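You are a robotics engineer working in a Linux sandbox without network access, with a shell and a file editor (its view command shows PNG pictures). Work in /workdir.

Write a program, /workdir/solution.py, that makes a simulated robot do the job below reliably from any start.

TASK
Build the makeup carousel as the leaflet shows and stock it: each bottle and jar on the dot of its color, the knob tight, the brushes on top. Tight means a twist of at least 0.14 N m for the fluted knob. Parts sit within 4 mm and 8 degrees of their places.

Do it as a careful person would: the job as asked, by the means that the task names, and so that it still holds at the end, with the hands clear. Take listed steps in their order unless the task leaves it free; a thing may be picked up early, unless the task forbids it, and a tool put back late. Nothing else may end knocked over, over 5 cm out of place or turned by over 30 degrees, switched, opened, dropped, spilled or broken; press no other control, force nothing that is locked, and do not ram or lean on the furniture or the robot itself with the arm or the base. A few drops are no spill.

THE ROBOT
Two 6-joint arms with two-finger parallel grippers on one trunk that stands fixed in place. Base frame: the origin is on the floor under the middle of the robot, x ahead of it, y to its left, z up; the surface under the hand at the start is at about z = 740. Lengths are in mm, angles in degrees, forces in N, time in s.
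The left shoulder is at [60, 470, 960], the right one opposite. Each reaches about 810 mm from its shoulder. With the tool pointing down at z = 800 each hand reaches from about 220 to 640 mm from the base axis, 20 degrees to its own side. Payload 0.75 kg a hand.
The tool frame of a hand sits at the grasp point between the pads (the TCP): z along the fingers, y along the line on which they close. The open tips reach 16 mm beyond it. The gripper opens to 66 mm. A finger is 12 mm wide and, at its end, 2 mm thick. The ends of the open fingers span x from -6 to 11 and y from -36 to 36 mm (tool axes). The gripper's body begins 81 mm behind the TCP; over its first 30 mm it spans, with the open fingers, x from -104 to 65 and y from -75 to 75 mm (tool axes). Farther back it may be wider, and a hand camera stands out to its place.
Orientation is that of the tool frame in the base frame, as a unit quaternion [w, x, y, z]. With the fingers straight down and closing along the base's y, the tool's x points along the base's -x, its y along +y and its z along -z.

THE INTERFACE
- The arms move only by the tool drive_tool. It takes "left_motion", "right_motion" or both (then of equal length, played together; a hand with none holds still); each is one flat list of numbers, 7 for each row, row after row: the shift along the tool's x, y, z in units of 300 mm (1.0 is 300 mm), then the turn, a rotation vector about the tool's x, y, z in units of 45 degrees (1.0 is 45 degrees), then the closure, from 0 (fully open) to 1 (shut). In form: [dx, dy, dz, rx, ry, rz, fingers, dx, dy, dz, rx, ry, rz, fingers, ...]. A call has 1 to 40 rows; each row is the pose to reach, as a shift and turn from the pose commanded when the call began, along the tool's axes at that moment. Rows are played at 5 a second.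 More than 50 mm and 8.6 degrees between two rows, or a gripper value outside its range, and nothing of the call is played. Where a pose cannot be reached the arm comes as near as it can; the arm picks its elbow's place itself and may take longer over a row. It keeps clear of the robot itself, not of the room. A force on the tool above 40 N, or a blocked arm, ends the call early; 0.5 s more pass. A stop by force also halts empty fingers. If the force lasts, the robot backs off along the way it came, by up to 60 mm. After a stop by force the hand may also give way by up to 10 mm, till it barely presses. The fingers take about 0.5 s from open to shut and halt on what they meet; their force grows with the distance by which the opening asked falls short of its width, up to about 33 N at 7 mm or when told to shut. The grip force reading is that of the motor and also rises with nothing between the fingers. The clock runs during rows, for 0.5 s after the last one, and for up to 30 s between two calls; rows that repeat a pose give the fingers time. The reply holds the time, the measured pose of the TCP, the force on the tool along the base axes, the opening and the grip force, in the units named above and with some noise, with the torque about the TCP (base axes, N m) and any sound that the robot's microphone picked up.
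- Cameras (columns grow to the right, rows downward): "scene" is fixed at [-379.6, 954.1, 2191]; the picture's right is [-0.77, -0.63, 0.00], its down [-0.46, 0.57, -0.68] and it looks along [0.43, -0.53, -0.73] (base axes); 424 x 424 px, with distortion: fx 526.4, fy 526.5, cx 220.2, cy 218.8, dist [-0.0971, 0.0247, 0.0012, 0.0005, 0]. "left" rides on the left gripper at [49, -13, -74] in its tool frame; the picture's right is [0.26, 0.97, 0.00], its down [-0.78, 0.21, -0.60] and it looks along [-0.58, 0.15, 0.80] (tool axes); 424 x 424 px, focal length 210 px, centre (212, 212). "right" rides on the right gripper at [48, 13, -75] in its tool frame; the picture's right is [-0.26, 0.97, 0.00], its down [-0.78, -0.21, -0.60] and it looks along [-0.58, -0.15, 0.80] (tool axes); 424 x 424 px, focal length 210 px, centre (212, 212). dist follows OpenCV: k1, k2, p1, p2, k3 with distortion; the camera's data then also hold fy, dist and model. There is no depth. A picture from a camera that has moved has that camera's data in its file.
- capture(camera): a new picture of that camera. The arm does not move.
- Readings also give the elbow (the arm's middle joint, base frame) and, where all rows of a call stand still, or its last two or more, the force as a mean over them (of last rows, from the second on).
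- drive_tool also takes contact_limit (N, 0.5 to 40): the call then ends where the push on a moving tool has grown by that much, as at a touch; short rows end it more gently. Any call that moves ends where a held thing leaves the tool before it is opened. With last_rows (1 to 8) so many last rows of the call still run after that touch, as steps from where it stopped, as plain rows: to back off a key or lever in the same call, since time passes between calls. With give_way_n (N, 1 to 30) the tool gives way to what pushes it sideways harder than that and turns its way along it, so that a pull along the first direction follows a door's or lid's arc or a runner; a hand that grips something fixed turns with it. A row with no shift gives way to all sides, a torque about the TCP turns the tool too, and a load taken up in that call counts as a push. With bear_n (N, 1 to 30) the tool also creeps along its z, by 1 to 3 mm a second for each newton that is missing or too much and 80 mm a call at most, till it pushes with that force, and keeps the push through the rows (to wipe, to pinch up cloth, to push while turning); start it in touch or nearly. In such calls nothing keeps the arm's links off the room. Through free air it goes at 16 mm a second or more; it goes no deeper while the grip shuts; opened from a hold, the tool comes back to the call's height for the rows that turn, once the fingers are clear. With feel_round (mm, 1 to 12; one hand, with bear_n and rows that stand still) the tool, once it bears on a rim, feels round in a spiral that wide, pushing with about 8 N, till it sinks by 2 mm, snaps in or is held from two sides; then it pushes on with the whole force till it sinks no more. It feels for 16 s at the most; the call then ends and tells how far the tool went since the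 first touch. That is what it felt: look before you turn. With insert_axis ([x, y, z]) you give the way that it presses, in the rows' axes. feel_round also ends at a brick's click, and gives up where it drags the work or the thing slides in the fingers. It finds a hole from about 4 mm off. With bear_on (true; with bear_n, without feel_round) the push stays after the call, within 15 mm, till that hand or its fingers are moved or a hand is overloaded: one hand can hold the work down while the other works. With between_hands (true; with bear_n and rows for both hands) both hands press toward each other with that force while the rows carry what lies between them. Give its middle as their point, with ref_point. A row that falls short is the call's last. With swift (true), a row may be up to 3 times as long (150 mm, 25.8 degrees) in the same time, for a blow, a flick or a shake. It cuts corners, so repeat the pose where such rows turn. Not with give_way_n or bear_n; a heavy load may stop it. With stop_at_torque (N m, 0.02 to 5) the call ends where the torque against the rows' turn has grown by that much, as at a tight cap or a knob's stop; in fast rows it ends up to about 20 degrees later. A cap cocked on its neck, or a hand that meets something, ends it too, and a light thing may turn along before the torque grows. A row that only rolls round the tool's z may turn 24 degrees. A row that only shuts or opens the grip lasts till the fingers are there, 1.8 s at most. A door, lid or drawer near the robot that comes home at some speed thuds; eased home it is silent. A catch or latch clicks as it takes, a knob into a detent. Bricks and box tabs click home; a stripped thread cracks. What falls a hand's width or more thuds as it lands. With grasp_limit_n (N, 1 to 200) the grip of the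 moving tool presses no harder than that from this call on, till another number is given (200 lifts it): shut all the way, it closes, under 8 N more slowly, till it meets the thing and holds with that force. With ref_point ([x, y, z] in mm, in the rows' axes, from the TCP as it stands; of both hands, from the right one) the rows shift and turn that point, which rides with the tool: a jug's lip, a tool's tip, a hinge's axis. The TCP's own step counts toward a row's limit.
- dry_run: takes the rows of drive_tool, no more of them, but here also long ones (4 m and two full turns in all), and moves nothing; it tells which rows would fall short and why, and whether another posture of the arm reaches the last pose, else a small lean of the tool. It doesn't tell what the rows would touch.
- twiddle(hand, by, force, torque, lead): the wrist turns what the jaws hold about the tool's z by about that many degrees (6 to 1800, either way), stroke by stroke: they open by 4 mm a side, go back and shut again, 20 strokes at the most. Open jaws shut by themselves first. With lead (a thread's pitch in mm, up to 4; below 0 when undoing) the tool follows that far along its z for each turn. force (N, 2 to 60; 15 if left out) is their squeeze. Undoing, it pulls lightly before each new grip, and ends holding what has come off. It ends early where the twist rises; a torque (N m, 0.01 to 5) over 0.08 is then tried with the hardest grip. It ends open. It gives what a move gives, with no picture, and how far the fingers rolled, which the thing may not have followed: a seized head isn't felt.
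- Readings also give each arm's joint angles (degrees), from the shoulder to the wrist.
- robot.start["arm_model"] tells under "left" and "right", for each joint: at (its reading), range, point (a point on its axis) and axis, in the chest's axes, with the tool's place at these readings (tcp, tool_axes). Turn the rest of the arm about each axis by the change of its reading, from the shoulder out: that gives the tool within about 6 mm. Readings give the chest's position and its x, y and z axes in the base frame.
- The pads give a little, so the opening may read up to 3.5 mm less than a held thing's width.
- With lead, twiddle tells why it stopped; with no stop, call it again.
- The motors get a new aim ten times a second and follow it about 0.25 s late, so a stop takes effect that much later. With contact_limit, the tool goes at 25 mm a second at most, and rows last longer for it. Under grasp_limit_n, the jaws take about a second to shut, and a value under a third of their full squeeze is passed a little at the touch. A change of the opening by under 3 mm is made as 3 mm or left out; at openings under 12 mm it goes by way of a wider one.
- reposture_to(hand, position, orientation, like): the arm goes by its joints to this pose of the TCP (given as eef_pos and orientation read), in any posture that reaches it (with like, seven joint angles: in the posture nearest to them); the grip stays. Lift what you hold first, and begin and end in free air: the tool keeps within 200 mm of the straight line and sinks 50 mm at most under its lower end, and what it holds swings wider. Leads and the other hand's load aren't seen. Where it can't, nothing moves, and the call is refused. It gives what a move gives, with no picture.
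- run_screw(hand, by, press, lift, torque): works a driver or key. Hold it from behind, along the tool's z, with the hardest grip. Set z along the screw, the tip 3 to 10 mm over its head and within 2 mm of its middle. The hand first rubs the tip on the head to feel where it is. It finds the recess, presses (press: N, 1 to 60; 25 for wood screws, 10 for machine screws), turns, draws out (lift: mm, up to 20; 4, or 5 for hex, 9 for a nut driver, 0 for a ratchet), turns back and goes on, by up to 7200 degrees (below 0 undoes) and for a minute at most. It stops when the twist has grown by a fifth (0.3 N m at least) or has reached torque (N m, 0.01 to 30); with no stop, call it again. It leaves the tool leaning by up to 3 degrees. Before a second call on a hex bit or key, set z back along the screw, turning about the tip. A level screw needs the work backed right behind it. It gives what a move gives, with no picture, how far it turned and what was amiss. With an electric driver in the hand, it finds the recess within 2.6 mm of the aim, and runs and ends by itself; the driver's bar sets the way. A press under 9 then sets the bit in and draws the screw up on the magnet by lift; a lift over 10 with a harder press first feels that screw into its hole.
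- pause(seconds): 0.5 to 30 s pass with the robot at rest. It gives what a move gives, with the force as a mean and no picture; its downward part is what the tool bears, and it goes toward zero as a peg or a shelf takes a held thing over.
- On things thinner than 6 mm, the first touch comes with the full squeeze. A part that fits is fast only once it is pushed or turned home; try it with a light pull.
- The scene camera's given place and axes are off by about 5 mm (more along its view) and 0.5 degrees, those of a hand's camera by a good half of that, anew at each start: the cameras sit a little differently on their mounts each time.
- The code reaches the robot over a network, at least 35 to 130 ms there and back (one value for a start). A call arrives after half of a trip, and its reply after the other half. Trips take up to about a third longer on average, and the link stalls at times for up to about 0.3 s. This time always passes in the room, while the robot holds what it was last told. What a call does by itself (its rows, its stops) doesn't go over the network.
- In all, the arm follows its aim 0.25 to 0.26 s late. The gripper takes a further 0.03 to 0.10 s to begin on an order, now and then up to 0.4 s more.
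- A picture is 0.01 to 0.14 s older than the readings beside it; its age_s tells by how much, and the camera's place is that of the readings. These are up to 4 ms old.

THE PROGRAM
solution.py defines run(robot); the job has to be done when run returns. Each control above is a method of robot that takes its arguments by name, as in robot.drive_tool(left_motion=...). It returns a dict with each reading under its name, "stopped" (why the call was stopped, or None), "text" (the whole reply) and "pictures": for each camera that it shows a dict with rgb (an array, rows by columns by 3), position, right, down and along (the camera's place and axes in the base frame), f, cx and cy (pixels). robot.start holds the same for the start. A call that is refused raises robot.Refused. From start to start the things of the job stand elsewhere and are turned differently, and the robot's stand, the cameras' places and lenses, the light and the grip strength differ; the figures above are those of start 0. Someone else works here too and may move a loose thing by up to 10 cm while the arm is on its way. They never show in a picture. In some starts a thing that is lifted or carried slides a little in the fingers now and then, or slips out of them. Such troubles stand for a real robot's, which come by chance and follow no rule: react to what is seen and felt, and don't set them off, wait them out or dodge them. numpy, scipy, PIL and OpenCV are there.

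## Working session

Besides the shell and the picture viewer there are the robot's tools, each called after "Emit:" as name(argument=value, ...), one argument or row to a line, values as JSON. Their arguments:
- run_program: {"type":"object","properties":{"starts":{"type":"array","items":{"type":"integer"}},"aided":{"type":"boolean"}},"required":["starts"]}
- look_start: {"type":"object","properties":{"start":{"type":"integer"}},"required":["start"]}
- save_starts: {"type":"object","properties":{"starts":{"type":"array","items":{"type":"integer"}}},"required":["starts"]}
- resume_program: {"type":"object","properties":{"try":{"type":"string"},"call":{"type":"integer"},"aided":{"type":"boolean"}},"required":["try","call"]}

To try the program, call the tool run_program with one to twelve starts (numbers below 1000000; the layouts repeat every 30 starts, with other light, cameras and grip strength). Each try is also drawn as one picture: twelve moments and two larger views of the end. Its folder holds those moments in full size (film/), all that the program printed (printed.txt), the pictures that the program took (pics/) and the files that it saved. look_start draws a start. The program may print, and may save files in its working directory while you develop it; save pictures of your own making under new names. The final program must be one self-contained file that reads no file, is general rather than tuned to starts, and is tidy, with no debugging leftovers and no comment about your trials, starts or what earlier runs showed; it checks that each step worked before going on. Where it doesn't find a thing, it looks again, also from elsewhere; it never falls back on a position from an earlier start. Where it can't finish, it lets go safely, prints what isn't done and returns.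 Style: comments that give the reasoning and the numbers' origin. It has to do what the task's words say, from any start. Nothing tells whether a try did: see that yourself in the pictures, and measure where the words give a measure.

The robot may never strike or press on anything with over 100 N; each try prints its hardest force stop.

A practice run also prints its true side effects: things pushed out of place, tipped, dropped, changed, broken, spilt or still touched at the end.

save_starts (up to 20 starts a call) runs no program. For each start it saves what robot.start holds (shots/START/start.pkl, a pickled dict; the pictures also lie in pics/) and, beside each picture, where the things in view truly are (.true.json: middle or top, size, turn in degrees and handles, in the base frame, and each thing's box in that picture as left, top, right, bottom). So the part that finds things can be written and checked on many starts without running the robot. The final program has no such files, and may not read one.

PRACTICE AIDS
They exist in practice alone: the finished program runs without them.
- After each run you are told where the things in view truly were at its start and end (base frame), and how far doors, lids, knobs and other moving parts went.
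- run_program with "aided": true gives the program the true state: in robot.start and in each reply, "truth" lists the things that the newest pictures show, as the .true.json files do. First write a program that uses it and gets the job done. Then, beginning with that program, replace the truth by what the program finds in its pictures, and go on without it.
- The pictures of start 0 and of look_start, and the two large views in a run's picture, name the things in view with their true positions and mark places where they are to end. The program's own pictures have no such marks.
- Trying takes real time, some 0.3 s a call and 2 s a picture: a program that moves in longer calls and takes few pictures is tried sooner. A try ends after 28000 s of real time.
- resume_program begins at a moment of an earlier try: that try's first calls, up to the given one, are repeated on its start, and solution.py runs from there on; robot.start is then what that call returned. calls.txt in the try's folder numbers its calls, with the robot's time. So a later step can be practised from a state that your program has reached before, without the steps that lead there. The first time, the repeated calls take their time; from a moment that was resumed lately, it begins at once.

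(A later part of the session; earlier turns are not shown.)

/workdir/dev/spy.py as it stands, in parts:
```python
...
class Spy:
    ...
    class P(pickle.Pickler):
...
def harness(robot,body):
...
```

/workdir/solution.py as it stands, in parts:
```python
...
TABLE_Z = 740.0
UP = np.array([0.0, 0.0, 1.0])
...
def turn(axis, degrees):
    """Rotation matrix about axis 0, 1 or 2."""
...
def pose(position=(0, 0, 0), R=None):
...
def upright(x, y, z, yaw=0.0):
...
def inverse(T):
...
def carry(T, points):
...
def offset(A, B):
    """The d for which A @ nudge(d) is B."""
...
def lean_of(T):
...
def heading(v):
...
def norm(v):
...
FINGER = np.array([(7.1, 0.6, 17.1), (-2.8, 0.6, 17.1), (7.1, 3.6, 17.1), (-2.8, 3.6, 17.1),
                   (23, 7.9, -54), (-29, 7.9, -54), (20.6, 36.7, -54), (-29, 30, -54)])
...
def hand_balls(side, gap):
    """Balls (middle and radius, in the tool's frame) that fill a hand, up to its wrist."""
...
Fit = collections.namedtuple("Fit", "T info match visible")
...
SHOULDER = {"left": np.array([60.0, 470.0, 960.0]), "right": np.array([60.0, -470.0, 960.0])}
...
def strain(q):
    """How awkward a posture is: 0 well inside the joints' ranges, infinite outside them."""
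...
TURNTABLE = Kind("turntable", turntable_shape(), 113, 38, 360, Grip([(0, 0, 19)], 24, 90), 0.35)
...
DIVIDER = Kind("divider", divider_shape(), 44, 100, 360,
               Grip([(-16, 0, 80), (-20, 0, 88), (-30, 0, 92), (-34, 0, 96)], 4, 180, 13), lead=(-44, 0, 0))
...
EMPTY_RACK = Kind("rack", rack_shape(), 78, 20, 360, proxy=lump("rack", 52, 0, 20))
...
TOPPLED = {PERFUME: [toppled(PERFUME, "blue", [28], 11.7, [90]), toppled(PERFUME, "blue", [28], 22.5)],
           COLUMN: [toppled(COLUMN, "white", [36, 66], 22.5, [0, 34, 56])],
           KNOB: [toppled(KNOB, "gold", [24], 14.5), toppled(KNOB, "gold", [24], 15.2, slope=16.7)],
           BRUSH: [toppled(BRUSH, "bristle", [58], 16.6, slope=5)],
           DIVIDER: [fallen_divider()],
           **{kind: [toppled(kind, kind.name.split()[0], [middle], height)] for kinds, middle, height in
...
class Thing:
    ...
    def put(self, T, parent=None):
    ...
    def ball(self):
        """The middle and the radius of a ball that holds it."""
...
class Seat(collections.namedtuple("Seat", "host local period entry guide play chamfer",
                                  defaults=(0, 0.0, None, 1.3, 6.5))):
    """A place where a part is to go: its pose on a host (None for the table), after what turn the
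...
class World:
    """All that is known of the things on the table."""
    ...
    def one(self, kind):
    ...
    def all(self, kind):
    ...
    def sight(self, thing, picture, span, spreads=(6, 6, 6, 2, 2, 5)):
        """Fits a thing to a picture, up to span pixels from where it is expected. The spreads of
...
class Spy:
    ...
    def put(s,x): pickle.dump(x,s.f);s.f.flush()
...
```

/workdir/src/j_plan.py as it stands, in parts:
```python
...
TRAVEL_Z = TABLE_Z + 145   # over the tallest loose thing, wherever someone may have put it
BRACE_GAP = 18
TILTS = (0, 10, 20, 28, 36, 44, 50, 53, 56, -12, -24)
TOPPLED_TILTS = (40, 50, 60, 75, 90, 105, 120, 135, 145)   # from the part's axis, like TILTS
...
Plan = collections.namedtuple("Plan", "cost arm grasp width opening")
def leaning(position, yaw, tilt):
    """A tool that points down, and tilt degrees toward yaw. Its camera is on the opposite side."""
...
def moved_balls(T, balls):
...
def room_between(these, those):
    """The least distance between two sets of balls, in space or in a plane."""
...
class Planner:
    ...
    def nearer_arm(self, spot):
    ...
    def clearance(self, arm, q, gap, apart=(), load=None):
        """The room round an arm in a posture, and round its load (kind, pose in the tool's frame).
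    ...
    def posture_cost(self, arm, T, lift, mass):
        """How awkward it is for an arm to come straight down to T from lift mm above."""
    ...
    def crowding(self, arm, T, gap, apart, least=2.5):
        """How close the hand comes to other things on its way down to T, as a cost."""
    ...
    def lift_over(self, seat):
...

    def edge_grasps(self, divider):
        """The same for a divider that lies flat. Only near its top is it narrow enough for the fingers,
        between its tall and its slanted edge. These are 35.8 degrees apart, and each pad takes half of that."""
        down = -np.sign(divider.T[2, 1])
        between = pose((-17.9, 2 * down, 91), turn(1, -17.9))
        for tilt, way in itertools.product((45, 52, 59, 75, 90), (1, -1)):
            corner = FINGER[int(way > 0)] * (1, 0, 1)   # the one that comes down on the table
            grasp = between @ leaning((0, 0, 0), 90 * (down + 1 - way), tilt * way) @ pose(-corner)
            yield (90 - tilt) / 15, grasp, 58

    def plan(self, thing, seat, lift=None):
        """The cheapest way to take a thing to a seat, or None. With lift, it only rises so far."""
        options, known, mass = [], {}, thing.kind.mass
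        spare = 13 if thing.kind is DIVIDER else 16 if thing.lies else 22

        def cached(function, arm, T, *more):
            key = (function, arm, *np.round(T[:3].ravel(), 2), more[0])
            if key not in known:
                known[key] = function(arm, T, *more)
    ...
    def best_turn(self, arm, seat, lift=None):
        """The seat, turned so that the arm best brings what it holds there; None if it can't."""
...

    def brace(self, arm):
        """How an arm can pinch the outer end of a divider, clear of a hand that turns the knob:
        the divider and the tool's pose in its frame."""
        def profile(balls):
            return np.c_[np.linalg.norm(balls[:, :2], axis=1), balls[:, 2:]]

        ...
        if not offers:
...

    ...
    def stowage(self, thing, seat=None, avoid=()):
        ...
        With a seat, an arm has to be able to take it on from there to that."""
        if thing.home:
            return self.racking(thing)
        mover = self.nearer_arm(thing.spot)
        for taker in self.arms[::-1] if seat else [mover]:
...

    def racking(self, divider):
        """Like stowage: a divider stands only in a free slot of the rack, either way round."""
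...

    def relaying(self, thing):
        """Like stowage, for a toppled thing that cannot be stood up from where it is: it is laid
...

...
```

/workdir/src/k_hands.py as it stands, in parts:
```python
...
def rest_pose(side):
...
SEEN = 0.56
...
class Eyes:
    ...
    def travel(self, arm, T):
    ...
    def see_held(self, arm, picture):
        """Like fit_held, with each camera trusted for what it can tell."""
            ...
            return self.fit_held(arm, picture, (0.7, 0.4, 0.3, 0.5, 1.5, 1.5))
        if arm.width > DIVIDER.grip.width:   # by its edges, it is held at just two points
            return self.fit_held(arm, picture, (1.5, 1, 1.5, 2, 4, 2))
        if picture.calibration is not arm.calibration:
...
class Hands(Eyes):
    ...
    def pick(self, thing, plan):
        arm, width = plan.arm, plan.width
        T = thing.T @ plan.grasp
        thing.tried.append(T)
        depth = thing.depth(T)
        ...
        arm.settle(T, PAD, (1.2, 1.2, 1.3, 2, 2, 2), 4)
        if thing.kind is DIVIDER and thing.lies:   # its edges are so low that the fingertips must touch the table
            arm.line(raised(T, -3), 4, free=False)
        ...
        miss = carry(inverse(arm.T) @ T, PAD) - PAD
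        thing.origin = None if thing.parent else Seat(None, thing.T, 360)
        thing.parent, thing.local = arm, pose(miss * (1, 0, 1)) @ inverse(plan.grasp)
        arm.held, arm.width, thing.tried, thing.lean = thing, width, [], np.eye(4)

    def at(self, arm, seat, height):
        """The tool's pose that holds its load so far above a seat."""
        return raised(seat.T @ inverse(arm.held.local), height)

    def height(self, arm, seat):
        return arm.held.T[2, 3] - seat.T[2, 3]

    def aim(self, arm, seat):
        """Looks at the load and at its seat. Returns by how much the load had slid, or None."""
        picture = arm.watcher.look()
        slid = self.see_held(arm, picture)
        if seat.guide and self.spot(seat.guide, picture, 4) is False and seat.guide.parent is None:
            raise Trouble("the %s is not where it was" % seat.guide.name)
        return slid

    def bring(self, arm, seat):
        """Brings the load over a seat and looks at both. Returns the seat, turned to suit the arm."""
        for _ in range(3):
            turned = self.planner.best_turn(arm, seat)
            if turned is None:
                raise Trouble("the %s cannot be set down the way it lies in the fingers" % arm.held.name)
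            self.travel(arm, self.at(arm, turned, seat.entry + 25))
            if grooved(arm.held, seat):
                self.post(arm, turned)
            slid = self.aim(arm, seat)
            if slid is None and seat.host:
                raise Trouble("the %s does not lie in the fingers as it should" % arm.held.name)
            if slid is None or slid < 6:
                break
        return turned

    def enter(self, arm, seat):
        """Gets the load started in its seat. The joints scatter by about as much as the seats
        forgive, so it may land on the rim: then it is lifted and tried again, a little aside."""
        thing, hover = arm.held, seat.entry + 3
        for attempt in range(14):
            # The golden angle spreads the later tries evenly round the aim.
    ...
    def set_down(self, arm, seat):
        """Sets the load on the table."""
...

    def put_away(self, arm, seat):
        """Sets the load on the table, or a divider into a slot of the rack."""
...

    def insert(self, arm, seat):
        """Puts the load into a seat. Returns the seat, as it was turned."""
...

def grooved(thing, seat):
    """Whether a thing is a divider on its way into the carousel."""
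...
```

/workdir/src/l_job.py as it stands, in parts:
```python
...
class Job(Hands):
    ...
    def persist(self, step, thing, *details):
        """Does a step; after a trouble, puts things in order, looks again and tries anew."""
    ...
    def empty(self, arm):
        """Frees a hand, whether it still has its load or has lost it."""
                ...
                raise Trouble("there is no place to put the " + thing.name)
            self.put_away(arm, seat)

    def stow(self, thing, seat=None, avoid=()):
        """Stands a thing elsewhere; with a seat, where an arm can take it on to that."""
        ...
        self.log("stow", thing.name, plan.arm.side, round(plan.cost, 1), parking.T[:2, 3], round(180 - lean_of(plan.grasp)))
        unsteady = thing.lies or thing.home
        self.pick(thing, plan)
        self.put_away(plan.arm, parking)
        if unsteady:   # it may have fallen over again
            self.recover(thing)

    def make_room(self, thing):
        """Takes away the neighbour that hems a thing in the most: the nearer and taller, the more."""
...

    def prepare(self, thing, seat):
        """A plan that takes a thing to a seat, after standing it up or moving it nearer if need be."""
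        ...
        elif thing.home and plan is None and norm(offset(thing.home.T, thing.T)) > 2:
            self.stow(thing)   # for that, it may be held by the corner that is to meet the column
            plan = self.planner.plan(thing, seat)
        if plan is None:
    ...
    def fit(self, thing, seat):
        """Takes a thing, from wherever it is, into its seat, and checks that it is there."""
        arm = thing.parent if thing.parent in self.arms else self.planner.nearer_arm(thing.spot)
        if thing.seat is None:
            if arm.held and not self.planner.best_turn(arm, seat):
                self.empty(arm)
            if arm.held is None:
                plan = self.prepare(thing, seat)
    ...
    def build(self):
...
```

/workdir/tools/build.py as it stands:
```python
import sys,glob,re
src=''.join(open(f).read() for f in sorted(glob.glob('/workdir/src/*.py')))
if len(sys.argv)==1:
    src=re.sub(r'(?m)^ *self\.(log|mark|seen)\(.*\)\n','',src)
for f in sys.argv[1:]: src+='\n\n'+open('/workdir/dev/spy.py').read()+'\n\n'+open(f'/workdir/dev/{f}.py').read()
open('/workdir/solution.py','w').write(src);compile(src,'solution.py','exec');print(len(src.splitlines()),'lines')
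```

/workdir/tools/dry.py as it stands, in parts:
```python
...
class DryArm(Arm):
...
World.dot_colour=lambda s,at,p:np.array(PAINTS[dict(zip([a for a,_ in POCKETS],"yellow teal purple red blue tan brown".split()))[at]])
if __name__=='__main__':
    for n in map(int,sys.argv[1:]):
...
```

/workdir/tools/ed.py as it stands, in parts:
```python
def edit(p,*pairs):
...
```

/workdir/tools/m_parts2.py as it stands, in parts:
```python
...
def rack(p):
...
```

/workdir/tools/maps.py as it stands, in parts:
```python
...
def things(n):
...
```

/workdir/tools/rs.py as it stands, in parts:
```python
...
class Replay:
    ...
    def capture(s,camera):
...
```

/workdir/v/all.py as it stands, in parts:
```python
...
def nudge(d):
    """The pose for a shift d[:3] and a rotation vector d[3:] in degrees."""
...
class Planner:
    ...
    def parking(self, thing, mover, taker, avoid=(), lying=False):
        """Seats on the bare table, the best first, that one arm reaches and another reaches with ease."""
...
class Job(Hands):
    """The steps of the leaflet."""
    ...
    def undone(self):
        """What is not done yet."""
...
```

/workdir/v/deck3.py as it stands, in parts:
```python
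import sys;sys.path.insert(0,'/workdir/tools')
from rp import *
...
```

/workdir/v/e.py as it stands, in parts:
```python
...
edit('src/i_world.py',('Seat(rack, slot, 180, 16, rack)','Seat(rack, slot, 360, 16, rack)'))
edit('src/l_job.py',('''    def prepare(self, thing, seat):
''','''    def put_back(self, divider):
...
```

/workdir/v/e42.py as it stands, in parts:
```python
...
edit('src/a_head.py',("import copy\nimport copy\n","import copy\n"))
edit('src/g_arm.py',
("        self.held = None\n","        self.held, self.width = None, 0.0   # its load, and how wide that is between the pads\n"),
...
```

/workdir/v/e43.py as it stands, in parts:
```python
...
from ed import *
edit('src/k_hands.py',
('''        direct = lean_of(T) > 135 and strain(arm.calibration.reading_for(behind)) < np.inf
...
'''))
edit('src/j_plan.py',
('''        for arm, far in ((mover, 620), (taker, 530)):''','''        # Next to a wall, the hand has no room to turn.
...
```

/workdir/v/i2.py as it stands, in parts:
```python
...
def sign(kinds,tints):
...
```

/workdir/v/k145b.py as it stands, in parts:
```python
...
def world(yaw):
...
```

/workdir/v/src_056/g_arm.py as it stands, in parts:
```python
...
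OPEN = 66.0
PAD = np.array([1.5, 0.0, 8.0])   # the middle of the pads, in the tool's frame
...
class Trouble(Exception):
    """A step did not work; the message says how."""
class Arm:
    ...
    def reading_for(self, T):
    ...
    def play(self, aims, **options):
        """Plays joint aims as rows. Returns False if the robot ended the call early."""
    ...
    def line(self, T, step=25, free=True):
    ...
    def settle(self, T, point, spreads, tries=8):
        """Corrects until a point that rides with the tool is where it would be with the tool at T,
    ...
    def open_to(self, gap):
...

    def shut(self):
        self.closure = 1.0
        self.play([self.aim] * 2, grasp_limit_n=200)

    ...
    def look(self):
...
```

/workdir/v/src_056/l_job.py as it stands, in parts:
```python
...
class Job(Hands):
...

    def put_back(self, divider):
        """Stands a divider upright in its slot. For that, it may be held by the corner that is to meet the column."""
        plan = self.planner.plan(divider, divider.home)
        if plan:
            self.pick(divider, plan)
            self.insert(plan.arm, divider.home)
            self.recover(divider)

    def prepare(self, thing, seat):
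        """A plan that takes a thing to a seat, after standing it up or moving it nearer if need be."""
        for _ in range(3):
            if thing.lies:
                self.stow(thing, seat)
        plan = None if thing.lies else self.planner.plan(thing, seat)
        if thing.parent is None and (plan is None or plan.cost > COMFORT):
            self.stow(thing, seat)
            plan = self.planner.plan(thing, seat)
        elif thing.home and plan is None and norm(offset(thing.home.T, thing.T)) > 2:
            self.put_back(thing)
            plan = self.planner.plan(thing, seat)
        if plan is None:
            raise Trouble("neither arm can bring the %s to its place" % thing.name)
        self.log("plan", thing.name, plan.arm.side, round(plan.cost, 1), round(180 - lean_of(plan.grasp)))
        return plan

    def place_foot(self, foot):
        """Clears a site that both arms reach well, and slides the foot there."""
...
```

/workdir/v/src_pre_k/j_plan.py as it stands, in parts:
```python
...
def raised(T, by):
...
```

```bash
cd /workdir; cat > /tmp/e3.py <<'E'
import sys;sys.path.insert(0,'/workdir/tools')
from ed import *
between('src/j_plan.py','    def racking','    def relaying','')
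edit('src/j_plan.py',('''        if thing.home:
            return self.racking(thing)
''',''))
between('src/j_plan.py','    def edge_grasps','    def plan(','''    def edge_grasps(self, divider):
        """The same for a divider that lies flat. Only near its top is it narrow enough for the fingers,
        between its tall and its slanted edge, 35.8 degrees apart. The tool leans over it, so that
        the squeeze drives this wedge up into the fingers and not out of their tips."""
        down = -np.sign(divider.T[2, 1])
        between = pose((-16.4, 2 * down, 86.3), turn(1, -17.9))
        for tilt, way in itertools.product((102, 110, 120), (1, -1)):
            corner = FINGER[int(way < 0)] * (1, 0, 1)   # the one that comes down on the table
            yield tilt / 20, between @ leaning((0, 0, 0), 90 * (down + 1 - way), tilt * way) @ pose(-corner), 58.5

''')
edit('src/j_plan.py',
('''    def brace(self, arm):''','''    def meeting(self, giver, seat):
        """How an arm can pass a divider to the other one: the divider's pose in the air, and a plan.
        If that arm cannot take it to the seat, it holds the outer corner and leaves the top free."""
        taker, divider, held = giver.mate, giver.held, inverse(giver.held.local)
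        grasps = [(8, leaning((30, 0, 20), 90 + 90 * way, 115 * way) @ pose(-PAD)) for way in (1, -1)]
        for cost, grasp, width in self.grasps(taker, divider, seat):
            cost += 1.5 * self.posture_cost(taker, seat.T @ grasp, self.lift_over(seat), DIVIDER.mass)
            if cost < 8:
                grasps.append((cost + self.crowding(taker, seat.T @ grasp, width + 9, [divider]), grasp))
        own, offers = moved_balls(held, hand_balls(giver.side, round(giver.gap))), []
        grasps = [(cost, grasp) for cost, grasp in sorted(grasps, key=lambda offer: offer[0])
                  if room_between(own, moved_balls(grasp, hand_balls(taker.side, HANDOVER_GAP))) > 15]
        inward = heading(MEETING - SHOULDER[giver.side])
        for yaw, tilt, roll in itertools.product(range(-60, 61, 20), (15, 30, 45, 60), range(0, 360, 20)):
            T = leaning(MEETING, inward + yaw, tilt) @ upright(0, 0, 0, roll) @ divider.local
            awkward = strain(giver.calibration.reading_for(T @ held)) + (tilt / 60) ** 2
            for cost, grasp in grasps[:8] if awkward < np.inf else ():
                if lean_of(T @ grasp) > 115:
                    cost += sum(strain(taker.calibration.reading_for(T @ grasp @ pose(-UP * by))) for by in (0, 110))
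                    offers.append((cost + awkward + ((180 - lean_of(T @ grasp)) / 60) ** 2, T, grasp))
        cost, T, grasp = min(offers, key=lambda offer: offer[0], default=(np.inf, None, None))
        if cost == np.inf:
            raise Trouble("the divider cannot be passed to the %s hand" % taker.side)
        return T, Plan(cost, taker, grasp, DIVIDER.grip.width, HANDOVER_GAP)

    def brace(self, arm):'''),
('''BRACE_GAP = 18
''','''MEETING = np.array([320.0, 0.0, TABLE_Z + 300])   # midway between the arms, a hand's width above the carousel
BRACE_GAP, HANDOVER_GAP = 18, 36
'''))
between('src/k_hands.py','    def put_away','    def insert','')
between('src/k_hands.py','''        if thing.kind is DIVIDER and thing.lies:   # its edges''','    def at(','''        origin = None if thing.parent else Seat(None, thing.T, 360)
        self.take(thing, plan)
        thing.origin = origin

    def take(self, thing, plan):
        """Shuts the fingers on a thing that is between them."""
        arm, T = plan.arm, thing.T @ plan.grasp
        if by_edges(thing, plan.width):   # they are only 4 mm high, and a hard grip would shoot it away
            arm.line(raised(T, -3), 4, free=False)
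            arm.shut(12)
        else:
            arm.shut()
        self.log("grip", arm.gap, offset(T, arm.T))
        if not max(plan.width - 4, 1.2) < arm.gap < plan.width + 2 + 2 * by_edges(thing, plan.width):
            arm.open_to(plan.opening)
            raise Trouble("the fingers missed the " + thing.name)
        # The fingers have centred it between them, and squared it up if it has flat sides.
        miss = carry(inverse(arm.T) @ T, PAD) - PAD
        thing.parent, thing.local = arm, pose(miss * (1, 0, 1)) @ inverse(plan.grasp)
        arm.held, arm.width, thing.tried, thing.lean = thing, plan.width, [], np.eye(4)

    def hand_over(self, giver, seat):
        """Passes a divider that is meant for a seat to the other hand."""
        divider, taker = giver.held, giver.mate
        T, plan = self.planner.meeting(giver, seat)
        self.log("meet", round(plan.cost, 1), round(180 - lean_of(plan.grasp)), lean_of(T))
        self.travel(giver, T @ inverse(divider.local))
        self.see_held(giver, giver.look())
        self.travel(taker, divider.T @ plan.grasp @ pose(-UP * 110))
        try:
            for back, gap in ((50, OPEN), (0, plan.opening)):
                taker.open_to(gap)
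                picture = taker.look()   # the arms' calibrations differ: the taker goes by what it sees
                fit = self.world.sight(divider, picture, 10, (3, 3, 3, 2, 2, 2))
                self.log("offered", offset(divider.T, picture.camera @ fit.T), round(fit.match, 2), round(fit.visible, 2))
                if fit.match > SEEN:
                    divider.put(picture.camera @ fit.T, giver)
                taker.line(divider.T @ plan.grasp @ pose(-UP * back), 10)
            taker.settle(divider.T @ plan.grasp, PAD, (1.5, 1.5, 1.5, 2, 2, 2), 3)
            self.take(divider, plan)
        finally:
            free = giver if taker.held else taker
            free.held = None
            free.open_to(free.gap + 30)
            free.line(free.T @ pose(-UP * 100), 15)

''')
edit('src/k_hands.py',
('''        arm, width = plan.arm, plan.width
        T = thing.T @ plan.grasp
''','''        arm, T = plan.arm, thing.T @ plan.grasp
'''),
('''        if arm.width > DIVIDER.grip.width:   # by its edges, it is held at just two points
''','''        if by_edges(arm.held, arm.width):   # it is held at just two points
'''),
('''def grooved(thing, seat):''','''def by_edges(thing, width):
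    """Whether a thing is a divider that is held by its edges, if it is so wide between the pads."""
    return thing.kind is DIVIDER and width > DIVIDER.grip.width


def grooved(thing, seat):'''))
edit('src/g_arm.py',('''    def shut(self):
        self.closure = 1.0
        self.play([self.aim] * 2, grasp_limit_n=200)''','''    def shut(self, limit=200):
        """Shuts the fingers, with full force or, more slowly, with a limited one."""
        self.closure = 1.0
        self.play([self.aim] * (2 if limit == 200 else 8), grasp_limit_n=limit)'''))
edit('src/l_job.py',
('''            self.put_away(arm, seat)
''','''            (self.insert if seat.host else self.set_down)(arm, seat)
'''),
('''        unsteady = thing.lies or thing.home
        self.pick(thing, plan)
        self.put_away(plan.arm, parking)
        if unsteady:   # it may have fallen over again
            self.recover(thing)
''','''        lay = thing.lies
        self.pick(thing, plan)
        self.set_down(plan.arm, parking)
        if lay:   # it may have fallen over again
            self.recover(thing)
'''),
('''            self.stow(thing)   # for that, it may be held by the corner that is to meet the column
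''','''            self.put_back(thing)
'''),
('''    def prepare(self, thing, seat):''','''    def put_back(self, divider):
        """Stands a divider upright in its slot. For that, it may be held by the corner that is to meet the column."""
        plan = self.planner.plan(divider, divider.home)
        if plan:
            self.pick(divider, plan)
            self.insert(plan.arm, divider.home)
            self.recover(divider)

    def regrip(self, divider, seat):
        """Gets a divider that lies flat, or is held the wrong way, ready for its seat: by way of the
        rack if that is in reach, else by passing it from hand to hand."""
        if divider.lies and divider.parent is None:
            plan = self.planner.plan(divider, Seat(None, divider.T, 360))
            if plan is None:
                self.make_room(divider)
                raise Trouble("there was no way to take the divider")
            self.pick(divider, plan)
        for _ in range(3):
            arm = divider.parent
            if arm not in self.arms or self.planner.best_turn(arm, seat):
                return
            if self.planner.best_turn(arm, divider.home):
                return self.empty(arm)
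            self.hand_over(arm, seat)

    def prepare(self, thing, seat):'''),
('''        arm = thing.parent if thing.parent in self.arms else self.planner.nearer_arm(thing.spot)
        if thing.seat is None:
            if arm.held and not self.planner.best_turn(arm, seat):
                self.empty(arm)
''','''        if thing.kind is DIVIDER and thing.seat is None:
            self.regrip(thing, seat)
        arm = thing.parent if thing.parent in self.arms else self.planner.nearer_arm(thing.spot)
        if thing.seat is None:
'''))
E
python3 /tmp/e3.py; python3 tools/build.py; awk 'length>120' solution.py
cat > tools/flat.py <<'E'
"""planning only: how often a flat divider gets into the carousel"""
from dry import *
import builtins
class Stop(Exception): pass
World.sight=lambda s,*a,**k:Fit(np.eye(4),0,0,0)
class Pic: camera=np.eye(4)
DryArm.look=lambda s:Pic
DryArm.settle=lambda s,*a:None
class D(Dry):
    def see_deck(s,d,p): return d.T
    def fit_all(s,things,seats):
        if things[0].kind is DIVIDER: s.seats=seats;raise Stop
        super().fit_all(things,seats)
    def recover(s,t): pass
    def post(s,*a): pass
    def take(s,thing,plan): plan.arm.wide=plan.width;s.out.append(plan.arm.side[0]+'%d'%(180-lean_of(plan.grasp)));super().take(thing,plan)
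    def log(s,*a):
        if a[0]=='meet': s.out.append('[%.1f %d]'%(a[1],a[3]))
        if a[0]=='stow': s.out.append('%s:%s%.0f/%d'%(a[1].split()[-1][:3],a[2][0],a[3],a[5]))
def prep(n):
    j=D(n)
    for t in j.world.things: t.tried=[]
    try: j.build()
    except Stop: pass
    return j
if __name__=='__main__':
  good=tot=0
  for n in eval(sys.argv[1]):
    j=prep(n);w=j.world;rs=np.random.RandomState(n);rack=w.one(EMPTY_RACK);tt=w.one(TURNTABLE)
    saved=[(t,t.parent,t.local,t.seat) for t in w.things]
    for k in range(int(sys.argv[2])):
        for t,p,l,h in saved: t.parent,t.local,t.seat,t.tried=p,l,h,[]
        for a in j.arms: a.held=None;a.q=a.reading_for(rest_pose(a.side));a.gap=66;a.closure=0
        ds=w.all(DIVIDER);order=rs.permutation(4);th=ds[order[0]];so=rs.permutation(4)
        for i,m in zip(order[1:1+rs.randint(4)],so[1:]): ds[i].put(j.seats[m].T,tt)
        for _ in range(300):
            at=rack.spot+(tt.spot-rack.spot)*rs.uniform(0,1)+rs.normal(size=2)*60
            th.put(upright(*at,TABLE_Z,rs.uniform(0,360))@TOPPLED[DIVIDER][0][1][rs.randint(8)])
            b=moved_balls(th.T,DIVIDER.balls)
            if w.clearance(b,[th])>1 and b[:,0].min()>185 and norm(at-tt.spot)>150: break
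        j.out=[];j.warn=set();t0=time.time();said=[];j.seen=lambda:None
        desc=(n,so[0],th.ball[0][:2].round(),round(norm(th.ball[0][:2]-tt.spot)),round(norm(th.ball[0][:2]-SHOULDER['right'][:2])))
        pr=builtins.print;builtins.print=lambda *a:said.append(a[0][a[0].index(':')+2:][:40])
        j.patience=3
        try: j.persist(j.fit,th,j.seats[so[0]]);ok=True
        except Trouble: ok=False
        builtins.print=pr;good+=ok;tot+=1
        print(ok,*desc,*j.out[:7],sorted(set(said)),sorted(j.warn)[:2],round(time.time()-t0),flush=True)
  print(good,'of',tot)
E
cd tools; (timeout 500 python3 flat.py "[2,4,6,8]" 4 > /tmp/f1.txt 2>&1 &) ; timeout 500 python3 flat.py "[1,3,5,7]" 4; sleep 5; cat /tmp/f1.txt
```

```text
2850 lines
True 1 0 [ 578. -239.] 310 567 r108 [5.1 49] l0 [] [] 1
False 1 1 [ 439. -145.] 148 500 dec:r0/20 r19 dec:r0/0 r0 dec:r0/0 r0 ['there was no way to take the divider.'] [] 17
False 1 2 [ 254. -152.] 170 372 bru:l0/0 l0 dec:r0/20 r19 bru:l0/0 l0 ['there was no way to take the divider.'] [] 4
True 1 0 [ 333. -191.] 173 390 r101 [4.9 41] l0 [] [] 1
True 3 1 [ 413. -177.] 164 458 r101 [4.1 44] l19 [] [] 1
True 3 2 [ 416. -275.] 256 406 r101 [4.8 41] l0 [] [] 1
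True 3 3 [ 410. -339.] 317 374 r101 [4.8 41] l0 [] [] 1
True 3 2 [ 341. -216.] 186 379 r101 [5.3 41] l0 [] [] 1
False 5 3 [ 256. -120.] 154 401 dec:r0/20 r19 bru:l0/0 l0 bru:l0/0 l0 ['there was no way to take the divider.'] [] 4
False 5 2 [ 322. -202.] 182 375 dec:r0/20 r19 dec:r0/0 r0 dec:r0/0 r0 ['there was no way to take the divider.'] [] 18
True 5 0 [ 284. -183.] 181 364 r118 [5.9 61] l28 [] [] 1
True 5 3 [ 350. -217.] 189 385 r101 [9.0 120] l115 [1.6 70] r28 [] [] 1
True 7 3 [ 329. -217.] 187 369 r101 [4.5 41] l0 [] [] 1
True 7 2 [ 338. -267.] 237 344 r101 [4.9 41] l0 [] [] 1
True 7 2 [ 409. -191.] 179 447 r101 [4.5 41] l0 [] [] 1
True 7 3 [ 408. -198.] 185 442 r101 [4.5 41] l0 [] [] 1
12 of 16
True 2 0 [ 521. -119.] 202 579 r108 [4.2 61] l28 [] [] 1
False 2 3 [ 407. -165.] 151 462 kno:r0/0 r0 kno:r0/0 r0 kno:r0/0 r0 ['there was no way to take the divider.'] [] 2
False 2 3 [ 296. -185.] 161 370 kno:r0/0 r0 kno:r0/0 r0 kno:r0/0 r0 ['there was no way to take the divider.'] [] 2
True 2 1 [ 480. -185.] 209 508 r101 [5.0 41] l0 [] [] 1
True 4 2 [ 432. -186.] 181 468 r101 [4.1 44] l19 [] [] 1
True 4 3 [ 447. -165.] 172 493 r101 [4.9 41] l0 [] [] 1
True 4 0 [ 462. -245.] 247 461 r101 [4.8 41] l0 [] [] 1
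True 4 2 [ 519. -226.] 265 520 r101 [4.1 44] l19 [] [] 1
False 6 3 [ 378. -192.] 154 422 dec:r0/0 r0 dec:r0/0 r0 dec:r0/0 r0 ['there was no way to take the divider.'] [] 23
False 6 3 [464.  78.] 164 681 kno:r1/36 r36 dec:r0/0 r0 bru:l0/0 l0 ['there was no way to take the divider.'] [] 8
True 6 0 [ 405. -206.] 175 434 r101 [5.2 55] l28 [] [] 1
True 6 3 [ 387. -248.] 212 395 r101 [9.0 120] l115 [1.6 70] r28 [] [] 1
True 8 2 [ 535. -171.] 210 561 r101 [9.0 120] l115 [1.6 70] r19 [] [] 1
True 8 0 [ 454. -265.] 240 444 r101 [5.2 55] l28 [] [] 1
False 8 2 [ 460. -156.] 147 508 kno:r0/0 r0 kno:r0/0 r0 kno:r0/0 r0 ['there was no way to take the divider.'] [] 2
True 8 2 [ 509. -462.] 444 449 r101 [9.0 120] l115 [1.6 70] r19 [] [] 1
11 of 16
```

```bash
cd /workdir; cat > dev/flat3.py <<'E'
def tell(job,robot,thing):
    r=robot.capture(camera='scene')
    job.log('TRUTH',[(t['centre'],t.get('tilt')) for t in r.get('truth') or [] if t['name']=='divider'],'MODEL',thing.ball[0].round(),round(lean_of(thing.T)))
def run(robot):
    def body(robot):
        rs=np.random.RandomState(int(abs(np.asarray(robot.start['pictures']['scene']['rgb']).sum()))%10**6);done=[]
        class Slippy(Job):
            def pick(s,thing,plan):
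                if thing.kind is DIVIDER: tell(s,robot,thing)
                Job.pick(s,thing,plan)
                if thing.kind is DIVIDER and thing not in done and len(done)<DROPS:
                    done.append(thing);arm=plan.arm;P=s.planner
                    seats=P.parking(thing,arm,arm,[(s.world.one(TURNTABLE).spot,170)],lying=True)
                    seat=next(x for x in (P.best_turn(arm,seats[i]) for i in rs.permutation(len(seats)//2+1)) if x)
                    s.log('TEST drop',seat.T[:2,3])
                    s.travel(arm,s.at(arm,seat,rs.uniform(60,140))@nudge((0,0,0,rs.uniform(-6,6),0,0)))
                    arm.open_to(30);arm.open_to(OPEN);arm.shut()
                    raise Trouble('the %s slipped out of the fingers'%thing.name)
            def hand_over(s,giver,seat):
                thing=giver.held;Job.hand_over(s,giver,seat);tell(s,robot,thing)
        Slippy.__qualname__='Slippy';globals()['Slippy']=Slippy
        job=Slippy(robot);job.patience=16
        for phase in (job.build,job.leave):
            try: phase()
            except Trouble as trouble: print("Giving up: %s."%trouble)
        print("Not done: "+"; ".join(job.undone()) if job.undone() else "The carousel is built and stocked.")
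    harness(robot,body)
DROPS=4
E
python3 tools/build.py flat3
```

```text
2951 lines
```

Emit:
run_program(
  starts=[3],
  aided=true,
)

```text
start 3: the program ran to its end; ended at 1271 s after 591 calls; force stops 0; side effects: none; picture: runs/059_start3/film.png
truly, at the start (base frame, mm): carousel foot middle [396.0, 32.0, 766.0], turned -87.0 degrees; glide ring middle [212.0, -146.0, 746.0], turned -68.0 degrees; big turntable middle [439.0, 253.0, 759.0], turned -1.0 degrees; nail lacquer middle [423.0, -485.0, 777.0], turned 162.0 degrees; nail lacquer middle [385.0, -288.0, 777.0], turned -174.0 degrees; balm jar middle [352.0, -118.0, 760.0], turned 167.0 degrees; balm jar middle [247.0, -40.0, 760.0], turned 152.0 degrees; foundation bottle middle [428.0, -92.0, 781.0], turned 103.0 degrees; foundation bottle middle [388.0, -197.0, 781.0], turned -57.0 degrees; perfume bottle middle [516.0, -491.0, 779.0], turned 14.0 degrees; grooved column middle [209.0, 247.0, 801.0], turned -108.0 degrees; divider middle [582.0, -317.0, 794.0], turned -32.0 degrees; divider middle [567.0, -340.0, 794.0], turned 148.0 degrees; divider middle [552.0, -364.0, 794.0], turned -32.0 degrees; divider middle [537.0, -388.0, 794.0], turned 148.0 degrees; top deck middle [565.0, -159.0, 750.0], turned 67.0 degrees
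truly, at the end (base frame, mm): big turntable middle [352.0, -40.0, 785.0], turned -112.0 degrees; nail lacquer middle [272.0, -47.0, 808.0], turned 107.0 degrees; nail lacquer middle [292.0, -94.0, 808.0], turned 95.0 degrees; balm jar middle [359.0, -121.0, 791.0], turned 13.0 degrees; balm jar middle [406.0, -101.0, 791.0], turned 8.0 degrees; foundation bottle middle [433.0, -34.0, 812.0], turned -21.0 degrees; foundation bottle middle [414.0, 13.0, 812.0], turned -113.0 degrees; perfume bottle middle [321.0, 31.0, 810.0], turned 70.0 degrees; grooved column middle [352.0, -40.0, 832.0], turned 68.0 degrees; divider middle [584.0, -313.0, 794.0], turned -32.0 degrees; divider middle [504.0, -544.0, 742.0], turned 75.0 degrees; divider middle [591.0, -328.0, 808.0], turned -31.0 degrees; divider middle [537.0, -388.0, 794.0], turned 148.0 degrees; top deck middle [565.0, -159.0, 750.0], turned 67.0 degrees; kabuki brush middle [451.0, 460.0, 775.0], turned -120.0 degrees; kabuki brush middle [314.0, 442.0, 775.0], turned -123.0 degrees
573 Try 9 with the divider: the divider does not lie in the fingers as it should.
574 Giving up: the divider would not go into its place.
591 Not done: the deck is not in its place; the brush is not in its place; the brush is not in its place; the
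```

```bash
cd /workdir; sed -n '/MARK column/,$p' runs/059_start3/log.txt | grep -v "spot \|lowered\|twist\|rocked" | cut -c1-190 | head -120
```

```text
461 MARK column1 626 47 249
461 plan divider right 2.9 20
462 TRUTH [([582.0, -317.0, 794.0], 0), ([567.0, -340.0, 794.0], 0), ([552.0, -364.0, 794.0], 0), ([537.0, -388.0, 794.0], 0)] MODEL [ 566. -340.  794.] 0
475 grip 2.9 [ 0.93 -0.16  0.34  0.23  0.04  0.03]
475 TEST drop [ 460. -520.]
480 SAY Try 1 with the divider: the divider slipped out of the fingers.
481 MARK trouble2 653 49 249
490 lean True [array([0., 0., 0., 0., 0., 0.]), array([-0., -0.,  0.,  0.,  0., -0.]), array([ 10.,   8.,  16., -15.,  -0.,   0.]), array([-0., -0.,  0.,  0.,  0.,  0.])]
490 plan divider right 4.0 20
491 TRUTH [([581.0, -317.0, 794.0], 0), ([504.0, -544.0, 742.0], 90), ([552.0, -364.0, 794.0], 0), ([537.0, -388.0, 794.0], 0)] MODEL [ 546. -352.  808.] 15
502 grip 3.8 [-0.33 -1.82 -0.73  0.5   0.33 -0.24]
509 post [ 1.75 -1.14  0.01] 0.8 0.29
509 held left [-0.1  -0.   -1.27  0.   -0.85 -0.  ] 0.1 0.45
509 slid? [-5.79 -0.   16.38  0.   -0.25 -0.  ] 0.58 0.5
509 slid? [-5.79 -0.   16.38  0.   -0.25 -0.  ] 0.58 0.5
510 held left [-0.41 -0.    1.22  0.    1.27 -0.  ] 0.1 0.45
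510 slid? [-6.44 -0.   18.02  0.   -0.85 -0.  ] 0.56 0.5
510 slid? [-6.44 -0.   18.02  0.   -0.85 -0.  ] 0.56 0.5
510 SAY Try 2 with the divider: the divider does not lie in the fingers as it should.
511 MARK trouble3 766 76 249
518 post [ 2.28 -1.09  0.29] 0.85 0.35
518 held left [ 2.89  0.    1.23 -0.    0.64  0.  ] 0.1 0.45
518 slid? [-5.81 -0.   16.49  0.    0.09 -0.  ] 0.56 0.5
518 slid? [-5.81 -0.   16.49  0.    0.09 -0.  ] 0.56 0.5
519 held left [ 1.82 -0.    2.07  0.    1.07  0.  ] 0.12 0.45
519 slid? [-6.91 -0.   18.1   0.   -0.95 -0.  ] 0.57 0.48
519 slid? [-6.91 -0.   18.1   0.   -0.95 -0.  ] 0.57 0.48
519 SAY Try 3 with the divider: the divider does not lie in the fingers as it should.
520 MARK trouble4 860 99 249
527 post [ 2.01 -1.05  0.23] 0.8 0.35
527 held left [ 0.22  0.   -0.36  0.   -0.37 -0.  ] 0.1 0.45
527 slid? [-5.61 -0.   16.46  0.    0.17 -0.  ] 0.58 0.5
527 slid? [-5.61 -0.   16.46  0.    0.17 -0.  ] 0.58 0.5
528 held left [ 0.48 -0.    0.36  0.    1.62 -0.  ] 0.09 0.44
528 slid? [-6.75 -0.   18.61  0.    0.17 -0.  ] 0.54 0.48
528 slid? [-6.75 -0.   18.61  0.    0.17 -0.  ] 0.54 0.48
528 SAY Try 4 with the divider: the divider does not lie in the fingers as it should.
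529 MARK trouble5 965 122 249
536 post [ 2.06 -0.86  0.34] 0.83 0.33
536 held left [ 1.55 -0.    1.25  0.    2.16 -0.  ] 0.12 0.44
536 slid? [-6.05 -0.   16.85  0.    0.02 -0.  ] 0.6 0.5
536 slid? [-6.05 -0.   16.85  0.    0.02 -0.  ] 0.6 0.5
537 held left [ 0.8  -0.    0.53  0.    1.65 -0.  ] 0.11 0.44
537 slid? [-6.77 -0.   17.66  0.   -0.07 -0.  ] 0.56 0.5
537 slid? [-6.77 -0.   17.66  0.   -0.07 -0.  ] 0.56 0.5
537 SAY Try 5 with the divider: the divider does not lie in the fingers as it should.
538 MARK trouble6 1042 145 249
545 post [ 1.74 -1.24  0.04] 0.81 0.3
545 held left [-0.59  0.   -0.12 -0.    1.05 -0.  ] 0.1 0.45
545 slid? [-5.74 -0.   16.67  0.   -0.06 -0.  ] 0.59 0.5
545 slid? [-5.74 -0.   16.67  0.   -0.06 -0.  ] 0.59 0.5
546 held left [-0.12  0.   -0.93 -0.    0.11  0.  ] 0.12 0.45
546 slid? [-6.63 -0.   19.    0.    0.19 -0.  ] 0.58 0.5
546 slid? [-6.63 -0.   19.    0.    0.19 -0.  ] 0.58 0.5
546 SAY Try 6 with the divider: the divider does not lie in the fingers as it should.
547 MARK trouble7 1119 166 249
554 post [ 2.11 -1.76  0.24] 0.83 0.29
554 held left [ 0.67 -0.   -0.    0.    2.55  0.  ] 0.12 0.45
554 slid? [-5.65 -0.   16.48  0.    0.03 -0.  ] 0.6 0.5
554 slid? [-5.65 -0.   16.48  0.    0.03 -0.  ] 0.6 0.5
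555 held left [ 1.27  0.   -0.77 -0.    2.72  0.  ] 0.14 0.45
555 slid? [-6.23 -0.   17.97 -0.    0.24 -0.  ] 0.59 0.5
555 slid? [-6.23 -0.   17.97 -0.    0.24 -0.  ] 0.59 0.5
555 SAY Try 7 with the divider: the divider does not lie in the fingers as it should.
556 MARK trouble8 1228 188 249
563 post [ 1.84 -1.   -0.06] 0.88 0.43
563 held left [ 1.31 -0.    0.13  0.    1.79  0.  ] 0.13 0.5
563 slid? [-6.11 -0.   16.5   0.   -0.28 -0.  ] 0.54 0.5
563 slid? [-6.11 -0.   16.5   0.   -0.28 -0.  ] 0.54 0.5
564 held left [-0.14  0.    1.13 -0.   -0.46 -0.  ] 0.08 0.5
564 slid? [-6.52 -0.   19.21  0.   -0.53 -0.  ] 0.56 0.5
564 slid? [-6.52 -0.   19.21  0.   -0.53 -0.  ] 0.56 0.5
564 SAY Try 8 with the divider: the divider does not lie in the fingers as it should.
565 MARK trouble9 1318 215 249
572 post [ 2.01 -1.16  0.13] 0.8 0.32
572 held left [ 2.31 -0.    0.64  0.    1.25  0.  ] 0.09 0.45
572 slid? [-6.02 -0.   16.6   0.   -0.13 -0.  ] 0.58 0.5
572 slid? [-6.02 -0.   16.6   0.   -0.13 -0.  ] 0.58 0.5
573 held left [ 0.97  0.    0.83 -0.    2.5   0.  ] 0.13 0.45
573 slid? [-6.82 -0.   19.17  0.   -0.22 -0.  ] 0.57 0.48
573 slid? [-6.82 -0.   19.17  0.   -0.22 -0.  ] 0.57 0.48
573 SAY Try 9 with the divider: the divider does not lie in the fingers as it should.
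574 MARK trouble10 1405 238 249
574 SAY Giving up: the divider would not go into its place.
579 held right [ 0.    0.55 -0.   -0.15 -0.   -0.44] 0.67 0.28
585 held right [-0.   -0.11 -0.01  0.65 -0.   -0.09] 0.71 0.28
591 SAY Not done: the deck is not in its place; the brush is not in its place; the brush is not in its place; the brush is not in its place; the brush is not in its place; the knob is not in
```

```bash
cd /workdir; cat dev/r145.py | head -30; cat dev/knob.py | head -20; sed -n 455,466p runs/059_start3/calls.txt; grep -n "MARK" runs/059_start3/log.txt | head -14
```

```text
def run(robot):
    def body(robot):
        d=pickle.load(open('/workdir/v/w145.pkl','rb'));job=Job(robot);W=job.world
        for a in job.arms: a.calibration.values,a.calibration.sag=d['cal'][a.side]
        W.table=Table.__new__(Table);W.table.bare,W.table.open=d['table']
        def add(kind,seat):
            t=Thing(kind,seat.T,seat.host);t.seat=seat;W.things.append(t);return t
        foot=Thing(FOOT,upright(341.8,-25.7,740));W.things=[foot]+[Thing(BRUSH,T) for n,T in d['things'] if n=='brush']+[Thing(EMPTY_RACK,T) for n,T in d['things'] if n=='rack']
        add(RING,Seat(foot,upright(0,0,14),0,37,foot,2.6));tt=add(TURNTABLE,Seat(foot,upright(0,0,26,248),90,25,foot,2.6))
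        for kind,(at,_) in zip([*JARS,*LACQUERS,PERFUME,*FOUNDATIONS],POCKETS): add(kind,Seat(tt,upright(*at,FLOOR),kind.period,14,tt))
        col=add(COLUMN,Seat(tt,upright(0,0,FLOOR),90,32,tt))
        for yaw in range(0,360,90): add(DIVIDER,Seat(tt,upright(0,0,0,yaw)@upright(60.5,0,FLOOR),360,100,tt,chamfer=3.5))
        deck=add(DECK,Seat(col,upright(0,0,102),90,5,tt));knob=add(KNOB,Seat(deck,upright(0,0,DECK_FLOOR+THREAD),0,7.2,deck))
        job.planner.keep_clear=[(foot.spot,TURNTABLE.radius+25)]
        left,right=job.arms;left.closure=1.0;right.closure=1-right.gap/OPEN;seat=deck.seat
        for a in job.arms: a.take_aim()
        try: job.knob_height(knob,right.look())
        except Trouble as e: print(e)
        right.line(raised(right.T,45),12);job.park(right)
        left.open_to(BRACE_GAP);left.line(left.T@pose((0,0,-70)),10)
        job.persist(job.tighten,knob,seat);job.mark('tight')
        job.fit_all(W.all(BRUSH),[Seat(deck,upright(*at,DECK_FLOOR),0,13,deck,chamfer=4.5) for at in CUPS])
        job.leave();print(job.undone())
    harness(robot,body)
def run(robot):
    robot=Spy(robot);states={};t0=time.time();count=collections.Counter()
    Hands.log=lambda s,*a:None
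    def mark(s,k): count[k]+=1;k+=str(count[k]);states[k]=(robot.n,save_state(s,robot) if k[:2] not in ("on","ti") else None);print('MARK',k,robot.n,round(time.time()-t0))
    Hands.mark=mark
    def text(r): return [l for l in r['text'].split('\n') if not l.startswith(('left','right','time','chest'))]
    Hands.seen=lambda s,a:None
    def knob_test(h,arm,other,seat):
        thing=arm.held;s=arm.side;deck=seat.host
        def roll(to,**kw):
            a=arm.aim.copy();b=a.copy();b[5]=to;n=1+int(abs(to-a[5])/7)
            ok=arm.play(list(np.linspace(a,b,n+1)[1:])+[b],**kw)
        def show(tag):
            r=arm.reply;other.note(r);tip=carry(inverse(seat.T)@arm.T,(0,0,0))
            print(robot.n,tag,'aim %.1f lag %.2f'%(arm.aim[5],arm.aim[5]-arm.q[5]),'tcp',tip,'gap',arm.gap,r[s+'_grip_force'],'F',r[s+'_force'],'Tz',r[s+'_torque'][2],'other',other.T[:2,3],r['stopped'] or '',text(r) or '',[(t['centre'],t['yaw'],t['tilt']) for t in r['truth'] if t['name']=='top deck'])
        def see():
            p=arm.look();h.spot(deck,p,3);fits=[]
            for z in (0,2,4,6,8,10,12):
                thing.put(raised(seat.T,z),deck);fits.append(h.world.sight(thing,p,0,(.5,.5,2,.5,.5,5)))
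            f=max(fits,key=evidence);d=offset(seat.T,p.camera@f.T);print(robot.n,'   see',d[:5],round(f.match,2),[round(f.match,2) for f in fits]);return d[2]
455 818.6 s drive_tool
456 820.0 s drive_tool
457 820.9 s drive_tool
458 821.0 s capture
459 822.2 s drive_tool
460 825.0 s drive_tool
461 825.0 s capture
462 827.4 s capture
463 832.1 s drive_tool
464 836.9 s drive_tool
465 838.9 s drive_tool
466 843.6 s drive_tool
1:49 MARK survey1 74 24 249
25:126 MARK foot1 178 27 249
42:158 MARK glide ring1 215 29 249
71:209 MARK turntable1 274 30 249
80:230 MARK trouble1 299 32 249
97:264 MARK yellow jar1 346 36 249
113:291 MARK teal jar1 379 38 249
129:313 MARK purple lacquer1 408 40 249
145:339 MARK red lacquer1 439 41 249
172:381 MARK perfume1 491 43 249
188:408 MARK tan foundation1 531 44 249
204:430 MARK brown foundation1 564 45 249
225:461 MARK column1 626 47 249
233:481 MARK trouble2 653 49 249
```

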